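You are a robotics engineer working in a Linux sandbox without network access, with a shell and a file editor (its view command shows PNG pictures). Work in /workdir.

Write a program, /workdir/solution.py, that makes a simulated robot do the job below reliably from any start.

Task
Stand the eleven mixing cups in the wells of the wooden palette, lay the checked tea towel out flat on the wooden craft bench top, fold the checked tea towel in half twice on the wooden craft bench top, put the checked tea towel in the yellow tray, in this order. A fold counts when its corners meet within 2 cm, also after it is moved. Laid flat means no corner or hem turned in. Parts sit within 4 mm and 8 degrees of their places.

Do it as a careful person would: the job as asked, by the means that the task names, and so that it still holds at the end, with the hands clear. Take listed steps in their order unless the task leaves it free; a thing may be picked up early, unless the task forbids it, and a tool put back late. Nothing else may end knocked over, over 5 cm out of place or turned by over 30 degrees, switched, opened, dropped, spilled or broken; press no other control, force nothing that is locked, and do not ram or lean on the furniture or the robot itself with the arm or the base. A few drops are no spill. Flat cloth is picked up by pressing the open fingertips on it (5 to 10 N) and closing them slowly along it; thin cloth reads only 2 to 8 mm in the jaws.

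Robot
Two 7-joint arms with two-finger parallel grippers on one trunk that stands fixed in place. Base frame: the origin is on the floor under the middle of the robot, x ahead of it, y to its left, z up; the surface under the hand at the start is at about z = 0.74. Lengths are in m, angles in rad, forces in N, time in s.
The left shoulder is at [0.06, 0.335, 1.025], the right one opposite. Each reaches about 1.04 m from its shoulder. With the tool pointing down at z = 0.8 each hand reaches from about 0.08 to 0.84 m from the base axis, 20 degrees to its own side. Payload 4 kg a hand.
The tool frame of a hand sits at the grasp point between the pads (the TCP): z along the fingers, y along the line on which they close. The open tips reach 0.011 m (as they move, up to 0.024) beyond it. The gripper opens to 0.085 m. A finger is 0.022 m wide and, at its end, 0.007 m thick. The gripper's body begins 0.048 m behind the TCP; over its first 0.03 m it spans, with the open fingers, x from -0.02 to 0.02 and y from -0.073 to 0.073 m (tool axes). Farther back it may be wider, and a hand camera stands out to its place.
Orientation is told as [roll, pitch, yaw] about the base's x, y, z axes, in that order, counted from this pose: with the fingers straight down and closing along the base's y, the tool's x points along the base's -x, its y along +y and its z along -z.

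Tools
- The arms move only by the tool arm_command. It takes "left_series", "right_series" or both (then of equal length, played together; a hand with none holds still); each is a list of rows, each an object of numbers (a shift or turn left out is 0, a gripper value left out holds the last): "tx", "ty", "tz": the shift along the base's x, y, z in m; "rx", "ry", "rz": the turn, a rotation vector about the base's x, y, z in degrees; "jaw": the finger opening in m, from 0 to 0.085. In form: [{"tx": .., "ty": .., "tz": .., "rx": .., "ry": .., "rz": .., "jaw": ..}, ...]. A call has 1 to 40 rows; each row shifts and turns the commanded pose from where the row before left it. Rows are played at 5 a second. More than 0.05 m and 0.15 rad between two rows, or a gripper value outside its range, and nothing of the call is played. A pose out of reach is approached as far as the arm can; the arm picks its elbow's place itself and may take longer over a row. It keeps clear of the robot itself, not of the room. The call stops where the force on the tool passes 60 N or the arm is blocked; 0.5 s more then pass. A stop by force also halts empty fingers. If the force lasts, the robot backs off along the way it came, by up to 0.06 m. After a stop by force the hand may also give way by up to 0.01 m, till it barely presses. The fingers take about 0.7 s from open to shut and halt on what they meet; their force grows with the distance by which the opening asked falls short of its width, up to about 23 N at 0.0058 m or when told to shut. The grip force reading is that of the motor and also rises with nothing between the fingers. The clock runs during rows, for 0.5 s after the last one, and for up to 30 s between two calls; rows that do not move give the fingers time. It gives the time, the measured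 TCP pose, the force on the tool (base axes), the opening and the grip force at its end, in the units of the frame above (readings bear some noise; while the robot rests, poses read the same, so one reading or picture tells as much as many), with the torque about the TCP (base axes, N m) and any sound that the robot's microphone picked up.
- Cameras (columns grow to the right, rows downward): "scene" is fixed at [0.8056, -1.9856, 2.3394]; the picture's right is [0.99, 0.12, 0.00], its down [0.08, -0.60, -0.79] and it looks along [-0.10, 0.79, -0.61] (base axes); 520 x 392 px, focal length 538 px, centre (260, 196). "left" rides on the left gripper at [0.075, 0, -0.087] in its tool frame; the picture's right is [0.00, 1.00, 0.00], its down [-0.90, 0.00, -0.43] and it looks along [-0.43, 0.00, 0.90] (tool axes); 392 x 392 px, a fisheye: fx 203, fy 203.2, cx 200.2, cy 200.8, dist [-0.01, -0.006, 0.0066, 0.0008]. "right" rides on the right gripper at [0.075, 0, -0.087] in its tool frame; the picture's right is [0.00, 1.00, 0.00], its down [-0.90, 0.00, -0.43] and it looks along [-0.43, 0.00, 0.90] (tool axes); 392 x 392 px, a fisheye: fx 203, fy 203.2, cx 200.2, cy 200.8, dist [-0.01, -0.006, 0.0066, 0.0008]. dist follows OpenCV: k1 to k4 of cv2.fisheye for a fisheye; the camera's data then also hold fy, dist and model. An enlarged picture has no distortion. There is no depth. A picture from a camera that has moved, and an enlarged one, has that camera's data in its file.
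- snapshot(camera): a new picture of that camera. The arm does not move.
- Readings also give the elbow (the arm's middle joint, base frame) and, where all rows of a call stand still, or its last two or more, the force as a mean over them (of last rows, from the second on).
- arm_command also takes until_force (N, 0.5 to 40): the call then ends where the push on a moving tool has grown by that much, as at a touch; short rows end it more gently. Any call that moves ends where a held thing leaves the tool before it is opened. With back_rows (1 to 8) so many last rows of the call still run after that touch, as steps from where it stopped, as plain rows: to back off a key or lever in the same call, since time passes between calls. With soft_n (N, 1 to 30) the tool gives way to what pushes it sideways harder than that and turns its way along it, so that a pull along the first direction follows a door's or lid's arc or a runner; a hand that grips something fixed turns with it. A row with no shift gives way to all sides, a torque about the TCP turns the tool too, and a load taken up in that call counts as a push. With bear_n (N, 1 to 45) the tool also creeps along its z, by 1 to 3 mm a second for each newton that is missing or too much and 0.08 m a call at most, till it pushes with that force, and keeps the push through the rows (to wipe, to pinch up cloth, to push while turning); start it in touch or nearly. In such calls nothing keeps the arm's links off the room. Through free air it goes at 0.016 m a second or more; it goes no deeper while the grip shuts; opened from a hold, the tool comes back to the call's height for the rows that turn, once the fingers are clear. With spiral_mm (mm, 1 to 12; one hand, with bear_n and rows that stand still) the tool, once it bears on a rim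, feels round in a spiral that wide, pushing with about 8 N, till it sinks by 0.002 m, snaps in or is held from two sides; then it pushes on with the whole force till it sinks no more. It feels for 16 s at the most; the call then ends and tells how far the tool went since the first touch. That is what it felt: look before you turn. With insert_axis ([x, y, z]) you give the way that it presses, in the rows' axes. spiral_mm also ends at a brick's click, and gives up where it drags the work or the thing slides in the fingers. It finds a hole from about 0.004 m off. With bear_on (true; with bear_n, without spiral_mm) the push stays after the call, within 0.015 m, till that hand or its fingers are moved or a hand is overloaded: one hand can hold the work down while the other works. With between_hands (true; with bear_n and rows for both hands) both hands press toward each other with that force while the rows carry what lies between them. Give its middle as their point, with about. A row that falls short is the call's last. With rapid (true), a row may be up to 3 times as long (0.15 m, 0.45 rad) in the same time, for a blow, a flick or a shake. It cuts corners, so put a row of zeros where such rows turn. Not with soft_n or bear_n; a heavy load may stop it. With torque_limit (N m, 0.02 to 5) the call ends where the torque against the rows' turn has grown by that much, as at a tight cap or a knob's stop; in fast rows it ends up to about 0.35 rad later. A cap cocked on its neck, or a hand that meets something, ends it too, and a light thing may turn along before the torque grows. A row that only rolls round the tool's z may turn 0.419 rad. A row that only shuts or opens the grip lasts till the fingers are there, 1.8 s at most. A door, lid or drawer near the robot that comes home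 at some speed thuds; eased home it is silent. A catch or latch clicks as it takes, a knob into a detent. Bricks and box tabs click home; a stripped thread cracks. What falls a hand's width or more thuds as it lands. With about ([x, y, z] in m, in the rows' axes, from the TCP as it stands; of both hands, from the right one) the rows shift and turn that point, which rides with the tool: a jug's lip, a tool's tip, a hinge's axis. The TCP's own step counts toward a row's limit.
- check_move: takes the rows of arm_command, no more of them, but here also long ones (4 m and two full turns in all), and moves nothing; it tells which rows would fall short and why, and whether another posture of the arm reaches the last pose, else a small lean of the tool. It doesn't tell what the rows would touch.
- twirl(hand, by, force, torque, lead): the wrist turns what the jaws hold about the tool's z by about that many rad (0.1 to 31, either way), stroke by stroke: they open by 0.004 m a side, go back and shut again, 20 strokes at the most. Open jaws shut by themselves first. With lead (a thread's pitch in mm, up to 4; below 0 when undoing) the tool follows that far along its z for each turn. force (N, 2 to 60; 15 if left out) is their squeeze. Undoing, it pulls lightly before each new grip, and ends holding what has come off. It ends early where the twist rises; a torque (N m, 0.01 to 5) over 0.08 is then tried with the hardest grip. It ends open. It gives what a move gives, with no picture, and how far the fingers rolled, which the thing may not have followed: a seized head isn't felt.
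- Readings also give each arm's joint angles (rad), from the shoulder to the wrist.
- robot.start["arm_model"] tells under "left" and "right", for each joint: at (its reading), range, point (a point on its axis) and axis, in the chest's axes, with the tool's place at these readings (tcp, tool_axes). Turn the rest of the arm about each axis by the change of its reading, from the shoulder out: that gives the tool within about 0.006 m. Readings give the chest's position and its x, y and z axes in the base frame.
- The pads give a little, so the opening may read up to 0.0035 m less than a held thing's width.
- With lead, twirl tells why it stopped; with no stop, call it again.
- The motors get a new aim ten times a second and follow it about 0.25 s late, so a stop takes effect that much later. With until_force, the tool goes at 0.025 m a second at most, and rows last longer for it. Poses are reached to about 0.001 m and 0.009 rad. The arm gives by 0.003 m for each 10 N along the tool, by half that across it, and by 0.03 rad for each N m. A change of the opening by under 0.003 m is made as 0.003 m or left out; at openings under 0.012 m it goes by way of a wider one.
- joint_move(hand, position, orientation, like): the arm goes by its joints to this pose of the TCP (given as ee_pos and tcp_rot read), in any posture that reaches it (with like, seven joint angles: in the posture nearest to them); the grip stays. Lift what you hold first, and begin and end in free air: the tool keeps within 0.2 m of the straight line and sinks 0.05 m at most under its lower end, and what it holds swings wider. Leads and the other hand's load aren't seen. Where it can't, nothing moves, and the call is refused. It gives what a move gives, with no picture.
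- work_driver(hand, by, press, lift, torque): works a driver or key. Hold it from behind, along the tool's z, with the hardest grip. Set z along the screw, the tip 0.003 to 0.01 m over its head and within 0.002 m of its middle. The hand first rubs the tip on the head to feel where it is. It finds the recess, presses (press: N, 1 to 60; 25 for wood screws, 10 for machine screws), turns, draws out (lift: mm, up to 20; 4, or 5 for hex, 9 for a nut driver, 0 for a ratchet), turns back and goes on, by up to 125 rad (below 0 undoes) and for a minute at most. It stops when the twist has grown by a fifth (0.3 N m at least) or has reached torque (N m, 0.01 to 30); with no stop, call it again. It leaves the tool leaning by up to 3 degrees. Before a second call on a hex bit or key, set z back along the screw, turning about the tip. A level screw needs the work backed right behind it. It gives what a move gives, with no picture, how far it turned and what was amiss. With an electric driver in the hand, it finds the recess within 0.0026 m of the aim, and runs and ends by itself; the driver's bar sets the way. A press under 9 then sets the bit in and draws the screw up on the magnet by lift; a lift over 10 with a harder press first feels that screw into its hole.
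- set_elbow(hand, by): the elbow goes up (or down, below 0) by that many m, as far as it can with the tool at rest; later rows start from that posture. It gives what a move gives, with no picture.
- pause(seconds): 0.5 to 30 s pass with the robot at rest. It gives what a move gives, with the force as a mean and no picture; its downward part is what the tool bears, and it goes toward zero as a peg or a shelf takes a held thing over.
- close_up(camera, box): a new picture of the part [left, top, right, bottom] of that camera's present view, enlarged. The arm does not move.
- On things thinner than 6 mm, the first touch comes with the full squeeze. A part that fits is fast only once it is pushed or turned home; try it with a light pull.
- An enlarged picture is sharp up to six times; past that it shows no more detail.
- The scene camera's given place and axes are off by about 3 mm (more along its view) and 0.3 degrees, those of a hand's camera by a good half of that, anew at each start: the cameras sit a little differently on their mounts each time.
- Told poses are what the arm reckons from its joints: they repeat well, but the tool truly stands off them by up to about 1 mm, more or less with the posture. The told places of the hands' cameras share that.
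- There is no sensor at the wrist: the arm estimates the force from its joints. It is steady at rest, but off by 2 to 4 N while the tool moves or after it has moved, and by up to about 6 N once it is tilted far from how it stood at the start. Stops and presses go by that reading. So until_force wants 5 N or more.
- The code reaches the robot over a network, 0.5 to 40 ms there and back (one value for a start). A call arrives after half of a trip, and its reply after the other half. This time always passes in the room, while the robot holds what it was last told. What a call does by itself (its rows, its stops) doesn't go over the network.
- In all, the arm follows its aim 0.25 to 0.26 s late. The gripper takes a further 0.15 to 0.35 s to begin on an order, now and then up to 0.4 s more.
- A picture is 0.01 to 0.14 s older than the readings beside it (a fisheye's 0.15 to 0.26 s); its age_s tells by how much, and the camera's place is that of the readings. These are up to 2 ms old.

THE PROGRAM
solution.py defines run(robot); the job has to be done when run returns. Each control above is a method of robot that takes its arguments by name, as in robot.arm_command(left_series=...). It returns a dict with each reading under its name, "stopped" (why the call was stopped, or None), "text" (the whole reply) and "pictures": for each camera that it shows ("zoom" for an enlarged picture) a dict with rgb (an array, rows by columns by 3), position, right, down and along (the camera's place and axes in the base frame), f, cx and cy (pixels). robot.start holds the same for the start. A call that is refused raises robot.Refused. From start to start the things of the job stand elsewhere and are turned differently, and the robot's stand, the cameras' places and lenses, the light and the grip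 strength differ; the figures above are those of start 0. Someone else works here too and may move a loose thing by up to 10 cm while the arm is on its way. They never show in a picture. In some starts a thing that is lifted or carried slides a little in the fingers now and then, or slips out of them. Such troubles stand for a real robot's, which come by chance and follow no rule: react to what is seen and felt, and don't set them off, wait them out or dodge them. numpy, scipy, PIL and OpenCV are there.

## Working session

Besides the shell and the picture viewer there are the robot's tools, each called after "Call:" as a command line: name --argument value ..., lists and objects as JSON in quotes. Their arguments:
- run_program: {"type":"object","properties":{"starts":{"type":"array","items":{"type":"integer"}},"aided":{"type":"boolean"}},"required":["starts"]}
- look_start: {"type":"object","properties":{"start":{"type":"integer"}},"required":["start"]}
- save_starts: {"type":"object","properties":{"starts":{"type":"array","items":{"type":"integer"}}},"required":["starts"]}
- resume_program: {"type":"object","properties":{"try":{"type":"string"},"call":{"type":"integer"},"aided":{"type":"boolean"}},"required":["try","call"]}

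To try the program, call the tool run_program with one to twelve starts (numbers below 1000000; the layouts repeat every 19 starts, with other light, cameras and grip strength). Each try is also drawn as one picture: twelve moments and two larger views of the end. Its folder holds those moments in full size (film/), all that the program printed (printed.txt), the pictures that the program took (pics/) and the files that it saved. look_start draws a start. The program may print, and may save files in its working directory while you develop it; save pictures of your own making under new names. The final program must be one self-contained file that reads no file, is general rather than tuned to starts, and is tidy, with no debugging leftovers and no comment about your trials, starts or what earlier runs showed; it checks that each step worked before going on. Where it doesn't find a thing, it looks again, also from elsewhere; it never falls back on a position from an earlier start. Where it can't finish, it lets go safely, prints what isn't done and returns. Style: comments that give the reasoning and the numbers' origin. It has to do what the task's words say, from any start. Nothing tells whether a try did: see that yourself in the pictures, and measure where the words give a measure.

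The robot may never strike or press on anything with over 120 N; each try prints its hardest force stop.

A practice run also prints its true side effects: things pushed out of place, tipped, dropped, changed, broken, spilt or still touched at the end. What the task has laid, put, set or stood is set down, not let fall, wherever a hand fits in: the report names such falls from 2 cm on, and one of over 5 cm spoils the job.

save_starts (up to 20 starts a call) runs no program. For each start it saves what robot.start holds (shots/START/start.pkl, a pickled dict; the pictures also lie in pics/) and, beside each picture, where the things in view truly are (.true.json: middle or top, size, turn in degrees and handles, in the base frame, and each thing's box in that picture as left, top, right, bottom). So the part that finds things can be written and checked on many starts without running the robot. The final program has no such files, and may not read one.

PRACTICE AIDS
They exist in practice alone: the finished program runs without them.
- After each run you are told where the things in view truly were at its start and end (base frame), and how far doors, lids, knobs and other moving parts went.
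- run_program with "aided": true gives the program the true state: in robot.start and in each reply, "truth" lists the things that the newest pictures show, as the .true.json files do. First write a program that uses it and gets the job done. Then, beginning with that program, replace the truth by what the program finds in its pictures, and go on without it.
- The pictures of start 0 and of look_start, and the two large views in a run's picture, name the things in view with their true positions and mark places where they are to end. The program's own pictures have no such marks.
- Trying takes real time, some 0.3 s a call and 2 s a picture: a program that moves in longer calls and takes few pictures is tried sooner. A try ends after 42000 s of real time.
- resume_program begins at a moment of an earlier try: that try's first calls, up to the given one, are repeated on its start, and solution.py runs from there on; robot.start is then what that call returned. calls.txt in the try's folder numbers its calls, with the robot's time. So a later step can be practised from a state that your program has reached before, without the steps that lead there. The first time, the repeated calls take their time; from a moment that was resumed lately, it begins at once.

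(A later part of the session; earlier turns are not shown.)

```bash
cd /workdir && ls src dev && wc -l src/*
```

```text
dev:
after_flat.py
boards.py
brief.py
build.py
cfg.sh
corners.py
creases.py
e1.py
e2.py
e3.py
e4.py
e5.py
e6.py
e7.py
ed.py
flow.py
gaps.py
hang1.py
hooks.py
kin.py
l610.sh
l654.sh
l658.sh
last.sh
layers.py
mock.py
mont.py
packets.py
pick.sh
sol.py
summ.py
t_blunt.py
t_cl.py
t_class.py
t_corner.py
t_cup.py
t_deep.py
t_edge.py
t_elbow.py
t_flat.py
t_gap.py
t_gap2.py
t_pat.py
t_ridge.py
t_spots.py
t_sv.py
tips.py
vis.py
x1.py
x2.py
x3.py
x4.py
x_base.py
y1.py
y10.py
y2.py
y3.py
y4.py
y5.py
y6.py
y7.py
y8.py
y9.py
z1.py
z2.py

src:
p0_head.py
p1_arms.py
p2_views.py
p3_bench.py
p4_cups_seen.py
p5_cups_job.py
p6_towel_seen.py
p7_towel_hands.py
p8_towel_job.py
p9_run.py
    76 src/p0_head.py
   243 src/p1_arms.py
   158 src/p2_views.py
   139 src/p3_bench.py
   188 src/p4_cups_seen.py
   262 src/p5_cups_job.py
   270 src/p6_towel_seen.py
   456 src/p7_towel_hands.py
   301 src/p8_towel_job.py
   136 src/p9_run.py
  2229 total
```

```bash
cd /workdir && cat src/p7*
```

```text
# ----------------------------------------------------------------------------------------
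# Handling the towel
# ----------------------------------------------------------------------------------------

PINCH_FORCE = 9       # the upper end of the 5 to 10 N that flat cloth wants
PLEAT_OPENING = 0.04  # a narrower pinch raises too little cloth, a wider one bunches it
CORNER_INSET = 0.035  # a corner pinched within 2.5 cm of its point may stay creased for good
LEAST_SPAN = 0.21     # at 0.185 m the two cameras touch
LEAST_CLEARANCE = 0.015
HEM_FLAP = 0.052      # from the hem to the inner finger; the outer one is just on the cloth
RAMP_TILT = 35        # enough for cloth to lie on the lower finger, and within both arms' reach
RAMP_OPENING = 0.025  # lets that cloth run freely through the jaws


@dataclass
class Lane:
    """The free strip of bench between the board and the tray."""
    edge_x: float
    right_y: float
    tray: Rectangle

    @property
    def left_y(self):
        return self.tray.corners[:, 1].min()

    @property
    def middle(self):
        return np.array([self.place(TOWEL_LENGTH)[0], (self.right_y + self.left_y) / 2])

    def place(self, depth):
        """Where the flat towel's centre belongs if it measures `depth` along x: clear of the
        bench's edge and the robot, within reach of upright hands, and next to the board."""
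        spare = (TOWEL_LENGTH - depth) / 4
        return np.array([max(self.edge_x + 0.025, 0.36) + spare + depth / 2,
                         self.right_y + 0.04 + TOWEL_LENGTH / 2])

    def has_room(self, point):
        """Whether a finger can come down here, on the bench or in the tray."""
        in_lane = self.right_y + 0.01 < point[1] < self.left_y + 0.1 and point[0] > self.edge_x + 0.008
        from_tray = self.tray.outside(point)
        return from_tray < -0.018 or (in_lane and from_tray > 0.015)


@dataclass
class Grip:
    """Where a hand pinches up a pleat."""
    hand: str
    point: np.ndarray
    along: np.ndarray   # the pleat's direction; the cloth hangs straight if it faces the other hand
    inward: np.ndarray  # from the hem into the cloth; zero where there is no hem to go by
    opening: float
    flap: float = 0.0   # the cloth between the hem and the inner finger
    heading: float = None  # if the hand is to keep it; else it turns to face the other hand
    lean: int = 0       # towards the heading, as far as the reach allows
    top: float = 0.0    # how high the cloth may be piled there
    travel: tuple = (0.0, 0.0)  # how far it is to slide, for which it needs reach too

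    @classmethod
    def on_hem(cls, hand, hem_point, along, cloth_point, opening, flap):
        """One finger behind the other as seen from the hem."""
        inward = np.sign(cross(along, cloth_point - hem_point)) * direction(bearing(along) + 90)
        return cls(hand, hem_point + (flap - opening / 2) * inward, along, inward, opening, flap)

    @classmethod
    def on_tip(cls, hand, tip, inward, depth=0.055, opening=0.055):
        """Crosswise, this far in from a tip. Wide open, it takes hold of any number of layers."""
        return cls(hand, tip.point + depth * inward, inward, np.zeros(2), opening, top=0.1 * depth)

    @classmethod
    def on_corner(cls, hand, corner, inset):
        if not corner.real:
            return cls.on_tip(hand, corner, corner.inward, 0.05)
        along, across = corner.hems
        return cls.on_hem(hand, corner.point + inset * along, along, corner.point + across,
                          PLEAT_OPENING, HEM_FLAP)

    def fingers(self):
        """Where the two open tips come down."""
        out = (self.opening + FINGER_THICKNESS) / 2 * direction(bearing(self.along) + 90)
        return self.point + [out, -out]

    def headings(self):
        """The heading for pinching, and the one that turns the pleat to the other hand. The
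        camera goes on the inner side unless the wrist's range of 175 degrees forbids it."""
        if self.heading is not None:
            return self.heading, self.heading
        for flip in (0, 180):
            facing = (flip - 90) * SIDE[self.hand]
            heading = wrap(bearing(self.along) + flip, facing)
            if abs(heading - azimuth(self.hand, self.point)) < 155:
                break
        return heading, facing

    def pose(self, height):
        """With the open tips this high over the bench. Both tips must press alike, so the hand
        may lean only about the line on which they close."""
        heading = self.headings()[0]
        for lean in sorted(range(-30, 35, 5), key=lambda lean: abs(lean - self.lean)):
            z = BENCH_Z + height + FINGER_WIDTH / 2 * abs(direction(lean)[1])
            pose = tool_pose(at_height(self.point, z), heading, lean, offset=(0, 0, tip_length(self.opening)))
            if in_reach(self.hand, pose) and in_reach(self.hand, shifted(pose, *self.travel)):
                return pose
        raise Trouble(f"the {self.hand} hand cannot pinch at {np.round(self.point, 2)}")

    def ramp(self, width=0.0, height=0.002, tilt=RAMP_TILT):
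        """Tilted outwards, with the tip of the lower finger this high over the grip's point."""
        roll = Rotation.from_rotvec(tilt * np.cross(at_height(self.inward, 0), UP), degrees=True)
        axes = roll.as_matrix() @ tool_axes(tool_pose(np.zeros(3), self.heading, self.lean))
        corner = np.abs(axes[2, :2]) @ (FINGER_WIDTH / 2, FINGER_THICKNESS)
        tip = 0.0, -np.sign(axes[2, 1]) * width / 2, tip_length(width)
        return pose_of(at_height(self.point, BENCH_Z + height + corner) - axes @ tip, axes, self.heading)

    def moved(self, shift, turn=0.0, **changes):
        along, inward = (direction(bearing(axis) + turn) for axis in (self.along, self.inward))
        return replace(self, point=self.point + shift, along=along, inward=inward,
                       heading=self.heading + turn, **changes)


class Ridge:
    """A pleat right across the towel, which both hands move as one piece and lay along a way."""

    def __init__(self, grips, way):
        self.grips, self.way = grips, way
        self.middle = (grips[0].point + grips[1].point) / 2
        # It turns square to the way; in doubt so that the left hand comes to the left.
        angle = wrap(bearing(grips[0].point - grips[1].point), 90)
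        self.turn = wrap(bearing(way) + 90, 90 + 0.7 * (angle - 90), 180) - angle

    def pose(self, grip, middle, height, tilt=0.0, turned=1.0):
        """At a station: the middle between the fingertips, their height, how far the crest is
        tilted forwards, and how much of the turn is made."""
        turn = Rotation.from_euler("z", turned * self.turn, degrees=True)
        roll = Rotation.from_rotvec(tilt * np.cross(UP, at_height(self.way, 0)), degrees=True)
        axes = (roll * turn).as_matrix() @ tool_axes(tool_pose(np.zeros(3), grip.heading, grip.lean))
        corner = FINGER_WIDTH / 2 * abs(axes[2, 0])
        tip = at_height(middle, BENCH_Z + height + corner) + turn.apply(at_height(grip.point - self.middle, 0))
        return pose_of(tip - axes @ SHUT_TIP, axes, grip.heading + turned * self.turn)

    def paths(self, stations):
        return {grip.hand: [self.pose(grip, *station) for station in stations] for grip in self.grips}

    def can_follow(self, stations):
        """The last joint ends at 175 degrees, and it must spin where the wrist is nearly straight."""
        for station in stations:
            poses = {grip.hand: self.pose(grip, *station) for grip in self.grips}
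            bends, twists = np.transpose([wrist_angles(hand, pose) for hand, pose in poses.items()])
            if bends.min() < 10 or np.abs(twists).max() > 155 or clearance(poses) < LEAST_CLEARANCE \
                    or not all(in_reach(hand, pose) for hand, pose in poses.items()):
                return False
        return True


class ClothHands:
    """What the hands can do with the towel."""

    def __init__(self, eyes, lane):
        self.eyes, self.arms, self.lane = eyes, eyes.arms, lane
        self.held = {}
        self.track = lane.middle[1]  # the y between the hands while they hold the towel spread
        self.drawn = None  # the way in which it was drawn out, if one hand put it down last

    def rest(self, hand):
        self.arms.move({hand: resting_pose(hand, -90 * SIDE[hand])}, rapid=True)

    def look(self, spot=None, height=0.43, z=CLOTH_Z):
        """A sharp top view of the whole towel, which is searched for if it is not at the spot.
        The right camera is the calibrated one, but only the left one gets over the tray."""
        lane = self.lane
        search = [lane.middle, lane.tray.centre, lane.middle - [0, 0.3], lane.middle + [0.2, 0]]
        spot = search.pop(0) if spot is None else spot
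        for centred in (False, True):
            view = None
            while view is None:
                hand = "left" if spot[1] > lane.left_y - 0.05 else "right"
                hand = OTHER[hand] if hand in self.held else hand
                poses = {hand: viewing_pose(hand, spot, height, -90 * SIDE[hand])}
                if not self.held:
                    poses[OTHER[hand]] = resting_pose(OTHER[hand], 90 * SIDE[hand])
                self.arms.move(poses, jaw=JAW_MAX, rapid=True)
                pictures = [self.eyes.snapshot(hand)]
                try:
                    view = TowelView(pictures, (lane.edge_x - 0.02, spot[1] - 0.4),
                                     (1.0, spot[1] + 0.4), lane.edge_x)
                except OutOfSight:
                    if self.held or not search:
                        raise
                    spot = search.pop(0)
            low, high = view.edge.min(axis=0) - 0.025, view.edge.max(axis=0) + 0.025
            if self.held or centred or not view.cut_off.any():
                break
            spot = (low + high + view.edge[view.cut_off].mean(axis=0)) / 3
        pictures += self.eyes.tiles(hand, low, high, z)
        view = TowelView(pictures, low, high, lane.edge_x, z)
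        dev_towel(view, pictures, lane)  # DEV
        return view

    def can_pinch(self, grips, onward=None):
        """Whether the hands can take these grips, and go on along paths."""
        try:
            paths = {grip.hand: [grip.pose(0.09), grip.pose(0.0)] for grip in grips}
        except Trouble:
            return False
        poses = {hand: self.arms.aim[hand] for hand in self.held}
        poses.update({hand: path[-1] for hand, path in paths.items()})
        if len(poses) == 2 and clearance(poses) < LEAST_CLEARANCE:
            return False
        for hand, path in (onward or {}).items():
            paths[hand] += path
        fingers = np.vstack([grip.fingers() for grip in grips])
        return all(map(self.lane.has_room, fingers)) and self.arms.can_move(paths)

    def approach(self, grips):
        self.arms.move({grip.hand: grip.pose(0.09) for grip in grips}, rapid=True,
                       jaw={grip.hand: grip.opening for grip in grips})
        self.arms.move({grip.hand: [grip.pose(grip.top + height) for height in (0.025, 0.012, 0.005)]
                        for grip in grips})

    def slide(self, grips, *shifts):
        """Press the open tips on the cloth and slide it: it clings to them better than to the
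        bench. Each of the shifts holds one vector for each grip, counted from its start."""
        self.approach(grips)
        hands = [grip.hand for grip in grips]
        self.arms.set_jaws(hands, *[grips[0].opening] * 3, bear_n=6)
        self.arms.move({hand: [shifted(self.arms.aim[hand], *shift) for shift in path]
                        for hand, *path in zip(hands, *shifts)}, step=0.015, bear_n=6)
        log('slid', [self.arms.force(h) for h in hands])  # DEV
        self.arms.shift(hands, z=0.08)

    def press_tip(self, corner):
        """Stroke the shut fingers outwards over a corner whose tip stands up, and press it down."""
        hand = "left" if corner.point[1] > self.lane.middle[1] else "right"
        grip = Grip(hand, corner.point + 0.032 * corner.inward, direction(bearing(corner.inward) + 90),
                    np.zeros(2), 0.0, travel=-0.024 * corner.inward)
        log('== press', corner.point)  # DEV
        self.rest(OTHER[hand])
        if self.can_pinch([grip]):
            self.approach([grip])
            self.arms.shift([hand], *grip.travel, step=0.006)
            self.arms.set_jaws([hand], 0, 0, 0, bear_n=6)
            log('pressed', self.arms.force(hand), self.tip(hand))  # DEV
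            self.arms.shift([hand], z=0.08)

    def pinch(self, grips):
        """Press the open tips on the cloth and shut them slowly. At a hem the hand moves inward
        as they shut, so that the inner finger stands still and pins the towel where it lies."""
        arms = self.arms
        self.approach(grips)
        steps = round(max(grip.opening for grip in grips) / 0.005)
        pressing = 6 + round(max(grip.top for grip in grips) / 0.003)  # it creeps 3 mm a row
        series = {}
        for grip in grips:
            widths = np.linspace(grip.opening, 0, steps + 1)[1:]
            # A row without any shift would wait a second for the fingers.
            shift = at_height(grip.inward * grip.opening / 2 / steps, -0.0001)
            closing = [dict(zip(ROW_KEYS, shift.tolist()), jaw=width) for width in widths.tolist()]
            series[f"{grip.hand}_series"] = [{"jaw": grip.opening}] * pressing + closing + [{"jaw": 0}] * 3
        stopped = arms.call("arm_command", **series, bear_n=PINCH_FORCE)["stopped"]
        for grip in grips:
            arms.resync(grip.hand)
            self.held[grip.hand] = grip
        log('pinched', [(g.hand, g.point, arms.opening(g.hand), arms.force(g.hand), arms.aim[g.hand][2]) for g in grips])  # DEV
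        if stopped:
            self.let_go(grip.hand for grip in grips)
            raise Slipped(stopped)
        self.check_hold(0.0013)
        arms.shift([grip.hand for grip in grips], z=0.02, step=0.011)
        log('  lifted', [arms.opening(g.hand) for g in grips])  # DEV
        self.check_hold(0.0013)
        self.drawn = np.zeros(2)

    def check_hold(self, least=0.0005):
        """A full pleat keeps the jaws 1.5 mm or more apart; empty, they read 0."""
        for hand in self.held:
            if self.arms.opening(hand) < least:
                raise Slipped(f"the {hand} hand holds no cloth")

    def let_go(self, hands):
        hands = list(hands)
        self.arms.set_jaws(hands, 0.055)
        for hand in hands:
            self.held.pop(hand, None)
        self.arms.shift(hands, z=0.08, step=0.025)

    def holding_pose(self, hand, xy, height):
        return reaching_pose(hand, at_height(xy, BENCH_Z + height), self.held[hand].headings()[1], SHUT_TIP)

    def side_by_side(self, span, *stations):
        """Paths of both hands, a span apart, through stations given as (x, height)."""
        return {hand: [self.holding_pose(hand, (x, self.track + SIDE[hand] * span / 2), height)
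                       for x, height in stations] for hand in HANDS}

    def plan_ridge(self, ends, opening, way, stations, left_flip):
        """How to hold a ridge at its two ends: with the hands as upright as they can be if they
        are to take it through the stations without touching each other. A hand's flip is 1 with
        its camera towards the other hand, else -1."""
        for leans in sorted(itertools.product(range(0, 40, 10), repeat=2), key=np.linalg.norm):
            for order, *flips in itertools.product((1, -1), [left_flip], (1, -1)):
                grips = []
                for hand, point, lean, flip in zip(HANDS, ends[::order], leans, flips):
                    along = flip * unit(np.mean(ends, axis=0) - point)
                    heading = wrap(bearing(along), azimuth(hand, point))
                    grips.append(Grip(hand, point, along, np.zeros(2), opening, heading=heading, lean=flip * lean))
                ridge = Ridge(grips, way)
                if ridge.can_follow([(ridge.middle, 0, 0, 0), *stations]) \
                        and self.can_pinch(grips, ridge.paths(stations)):
                    log('  ridge', [(g.hand, g.point, round(g.heading), g.lean) for g in grips])  # DEV
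                    return ridge
        raise Trouble("the two hands find no room on the towel")

    def clamp(self, ridge, stations):
        """Take a fold by its faces. The stations lead from above it down to the bench in front
        of it, on till it lies between the fingers, and on while they shut."""
        arms, opening = self.arms, ridge.grips[0].opening
        arms.move(ridge.paths(stations[:1]), jaw=opening, rapid=True)
        arms.move(ridge.paths(stations[1:-2]), step=0.008)
        hand_shot(arms, 'left', 'in', (110, 150, 290, 330)); log_towel('in')  # DEV
        for station, width in zip(stations[-2:], (0.6 * opening, 0.2 * opening)):
            arms.move(ridge.paths([station]), jaw=width)
        arms.set_jaws(HANDS, 0, 0)
        self.held = {grip.hand: grip for grip in ridge.grips}
        hand_shot(arms, 'left', 'shut', (110, 150, 290, 330)); log('clamped', [(arms.opening(h), arms.force(h)) for h in HANDS]); log_towel('shut')  # DEV
        self.check_hold(0.0013)

    def carry(self, ridge, stations):
        self.arms.move(ridge.paths(stations), step=0.02)
        log('  tips', [self.tip(h) for h in self.held], [self.arms.opening(h) for h in self.held]); log_towel('carried')  # DEV
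        self.check_hold()

    def leave(self, hands, way):
        """Open the jaws a little and draw them off along a way, so that what they held tips over that way."""
        self.arms.set_jaws(hands, 0.03)
        for hand in hands:
            del self.held[hand]
        self.arms.move({hand: [shifted(self.arms.aim[hand], *ahead * way, up)
                               for ahead, up in ((0.04, 0.025), (0.06, 0.09))] for hand in hands}, step=0.015)

    def shut_on(self, grip):
        """On the edge that lies on the lower finger, which stays where it is."""
        for width in (RAMP_OPENING / 2, 0.0):
            self.arms.move({grip.hand: grip.ramp(width)}, jaw=width)
        self.arms.set_jaws([grip.hand], 0)
        self.held[grip.hand] = grip
        log('shut', grip.hand, self.arms.opening(grip.hand), self.arms.force(grip.hand)); hand_shot(self.arms, grip.hand, 'shut', (80, 110, 320, 310)); log_towel()  # DEV
        self.check_hold(0.0013)

    def round_corner(self, first, last):
        """Go from a grip on one edge to a grip on the next, with the lower finger under the cloth."""
        self.arms.move({first.hand: first.ramp(RAMP_OPENING, tilt=25)}, jaw=RAMP_OPENING, step=0.005)
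        hand_shot(self.arms, first.hand, 'open', (80, 110, 320, 310))  # DEV
        self.arms.move({first.hand: [
            first.moved(share * (last.point - first.point), share * (last.heading - first.heading),
                        lean=last.lean).ramp(RAMP_OPENING) for share in (0.25, 0.5, 0.75, 1.0)]})
        hand_shot(self.arms, first.hand, 'round', (80, 110, 320, 310))  # DEV
        self.shut_on(last)

    def run_along(self, grip):
        """Take an edge that lies flat by its faces. The other hand, which holds that edge, raises
        it; this one puts a finger under it close by, and runs along under it to the grip."""
        arms, hand, holder = self.arms, grip.hand, self.held[OTHER[grip.hand]]
        way = unit(grip.point - holder.point)
        beside = grip.moved(holder.point + 0.055 * way - grip.point, lean=-25)
        under = beside.ramp(0.06)
        raised = holder.moved(0.02 * holder.inward, lean=-15).ramp(height=0.035)
        arms.move({holder.hand: raised})
        arms.move({hand: shifted(under, *-0.07 * tool_axes(under)[:, 2])}, jaw=0.06, rapid=True)
        hand_shot(arms, hand, 'before', (60, 90, 340, 330))  # DEV
        arms.move({hand: under}, step=0.015)
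        hand_shot(arms, hand, 'under', (60, 90, 340, 330))  # DEV
        arms.move({holder.hand: holder.ramp(), hand: beside.moved(0.02 * way).ramp(RAMP_OPENING)},
                  jaw={hand: RAMP_OPENING}, step=0.008)
        hand_shot(arms, hand, 'down', (60, 90, 340, 330))  # DEV
        arms.move({hand: grip.ramp(RAMP_OPENING)}, step=0.008)
        hand_shot(arms, hand, 'run', (80, 110, 320, 310))  # DEV
        self.shut_on(grip)

    def tip(self, hand):
        pose = self.arms.pose(hand)
        return pose[:3] + tool_axes(pose) @ SHUT_TIP

    def span(self):
        return np.linalg.norm(self.tip("left") - self.tip("right"))

    def diagonal(self, hand):
        """The far and the near end of a hand's longest way across the lane."""
        side, y = SIDE[hand], self.lane.middle[1]
        return np.array([[0.74, y - 0.13 * side], [max(self.lane.edge_x + 0.03, 0.33), y + 0.22 * side]])

    def trail(self, hand):
        """Let the towel hang from one hand, so that a corner is lowest, and draw it across the
        lane on a shallow slope: friction rolls that corner out flat. Returns the way drawn."""
        start, end = self.diagonal(hand)
        clear = TOWEL_DIAGONAL + 0.01
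        self.arms.move({hand: [self.holding_pose(hand, self.lane.middle, 0.3),
                               self.holding_pose(hand, start, clear)]})
        log_towel('hang')  # DEV
        self.arms.move({hand: [self.holding_pose(hand, start, clear - 0.06),
                               self.holding_pose(hand, (start + end) / 2, 0.28),
                               self.holding_pose(hand, end, 0.13)]}, step=0.035)
        self.check_hold()
        return start, end

    def put_down(self, hand):
        """Draw the towel out on the bench at its full length, and let go."""
        far, near = self.diagonal(hand)
        self.arms.move({hand: [self.holding_pose(hand, near, 0.34),
                               self.holding_pose(hand, far + 0.1 * (near - far), 0.03)]})
        self.let_go([hand])
        self.drawn = unit(far - near)

    def hang(self, way, span):
        """Lift the towel clear with both hands, at the place from which it will be laid. The
        hands swing into line about their middle, so that they keep their distance."""
        middle = self.lane.middle[0]
        top = (middle - 0.24 if way > 0 else middle + 0.27, TOWEL_LENGTH)
        paths = self.side_by_side(span, (middle, 0.25), top)
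        halfway = {hand: (self.arms.aim[hand] + paths[hand][0]) / 2 for hand in HANDS}
        apart = (halfway["left"] - halfway["right"])[:3]
        for hand in HANDS:
            paths[hand].insert(0, shifted(halfway[hand], *SIDE[hand] * (span * unit(apart) - apart) / 2))
        self.arms.move(paths)
        self.check_hold()

    def stretch(self, way):
        """Hang the towel and draw it taut; returns a span at which it is just slack again."""
        self.hang(way, max(self.span() - 0.015, LEAST_SPAN))
        more = (TOWEL_DIAGONAL - self.span()) / 2
        self.arms.move({hand: self.holding_pose(hand, self.tip(hand)[:2] + [0, SIDE[hand] * more], TOWEL_LENGTH)
                        for hand in HANDS}, step=0.005, until_force=6)
        log('  stretched', self.span(), self.arms.force('left'), self.arms.force('right')); log_towel()  # DEV
        self.check_hold()
        return max(self.span() - 0.012, LEAST_SPAN)

    def draw_over_edge(self, span, depth):
        """Let the lower hem hang 4 cm below the bench top and draw it up over the near edge,
        which catches and opens a tip that is tucked under too tightly to roll out."""
        edge, low = self.lane.edge_x, depth - HEM_FLAP - 0.045
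        out = (edge - 0.028, low + 0.07)
        drawing = self.side_by_side(span, out, (out[0], low), (edge + 0.035, low), (edge + 0.15, low + 0.01))
        if self.arms.can_move(drawing):
            log('== edge')  # DEV
            self.arms.move(self.side_by_side(span, out), step=0.02)
            self.check_hold()
            self.arms.move(drawing, step=0.01)

    def lay(self, way, span, depth, end):
        """Lay down the towel, which hangs `depth` low, while the hands move to x = `end`: away
        from the robot (way 1) or towards it (way -1)."""
        start, _, z = self.tip("left")
        if all(grip.flap for grip in self.held.values()):  # going back a little spreads the flap
            last = [(end + way * 0.02, 0.028), (end + way * 0.01, 0.012), (end - way * 0.008, 0.004)]
        else:  # a corner may dangle under a hand, and is not to be creased
            last = [(end - way * 0.03, 0.03), (end, 0.018)]
        self.arms.move(self.side_by_side(span, (start, min(depth - 0.02, z - BENCH_Z)), *last), step=0.03)
        log_towel('laid')  # DEV
        self.check_hold()
        self.let_go(HANDS)
```

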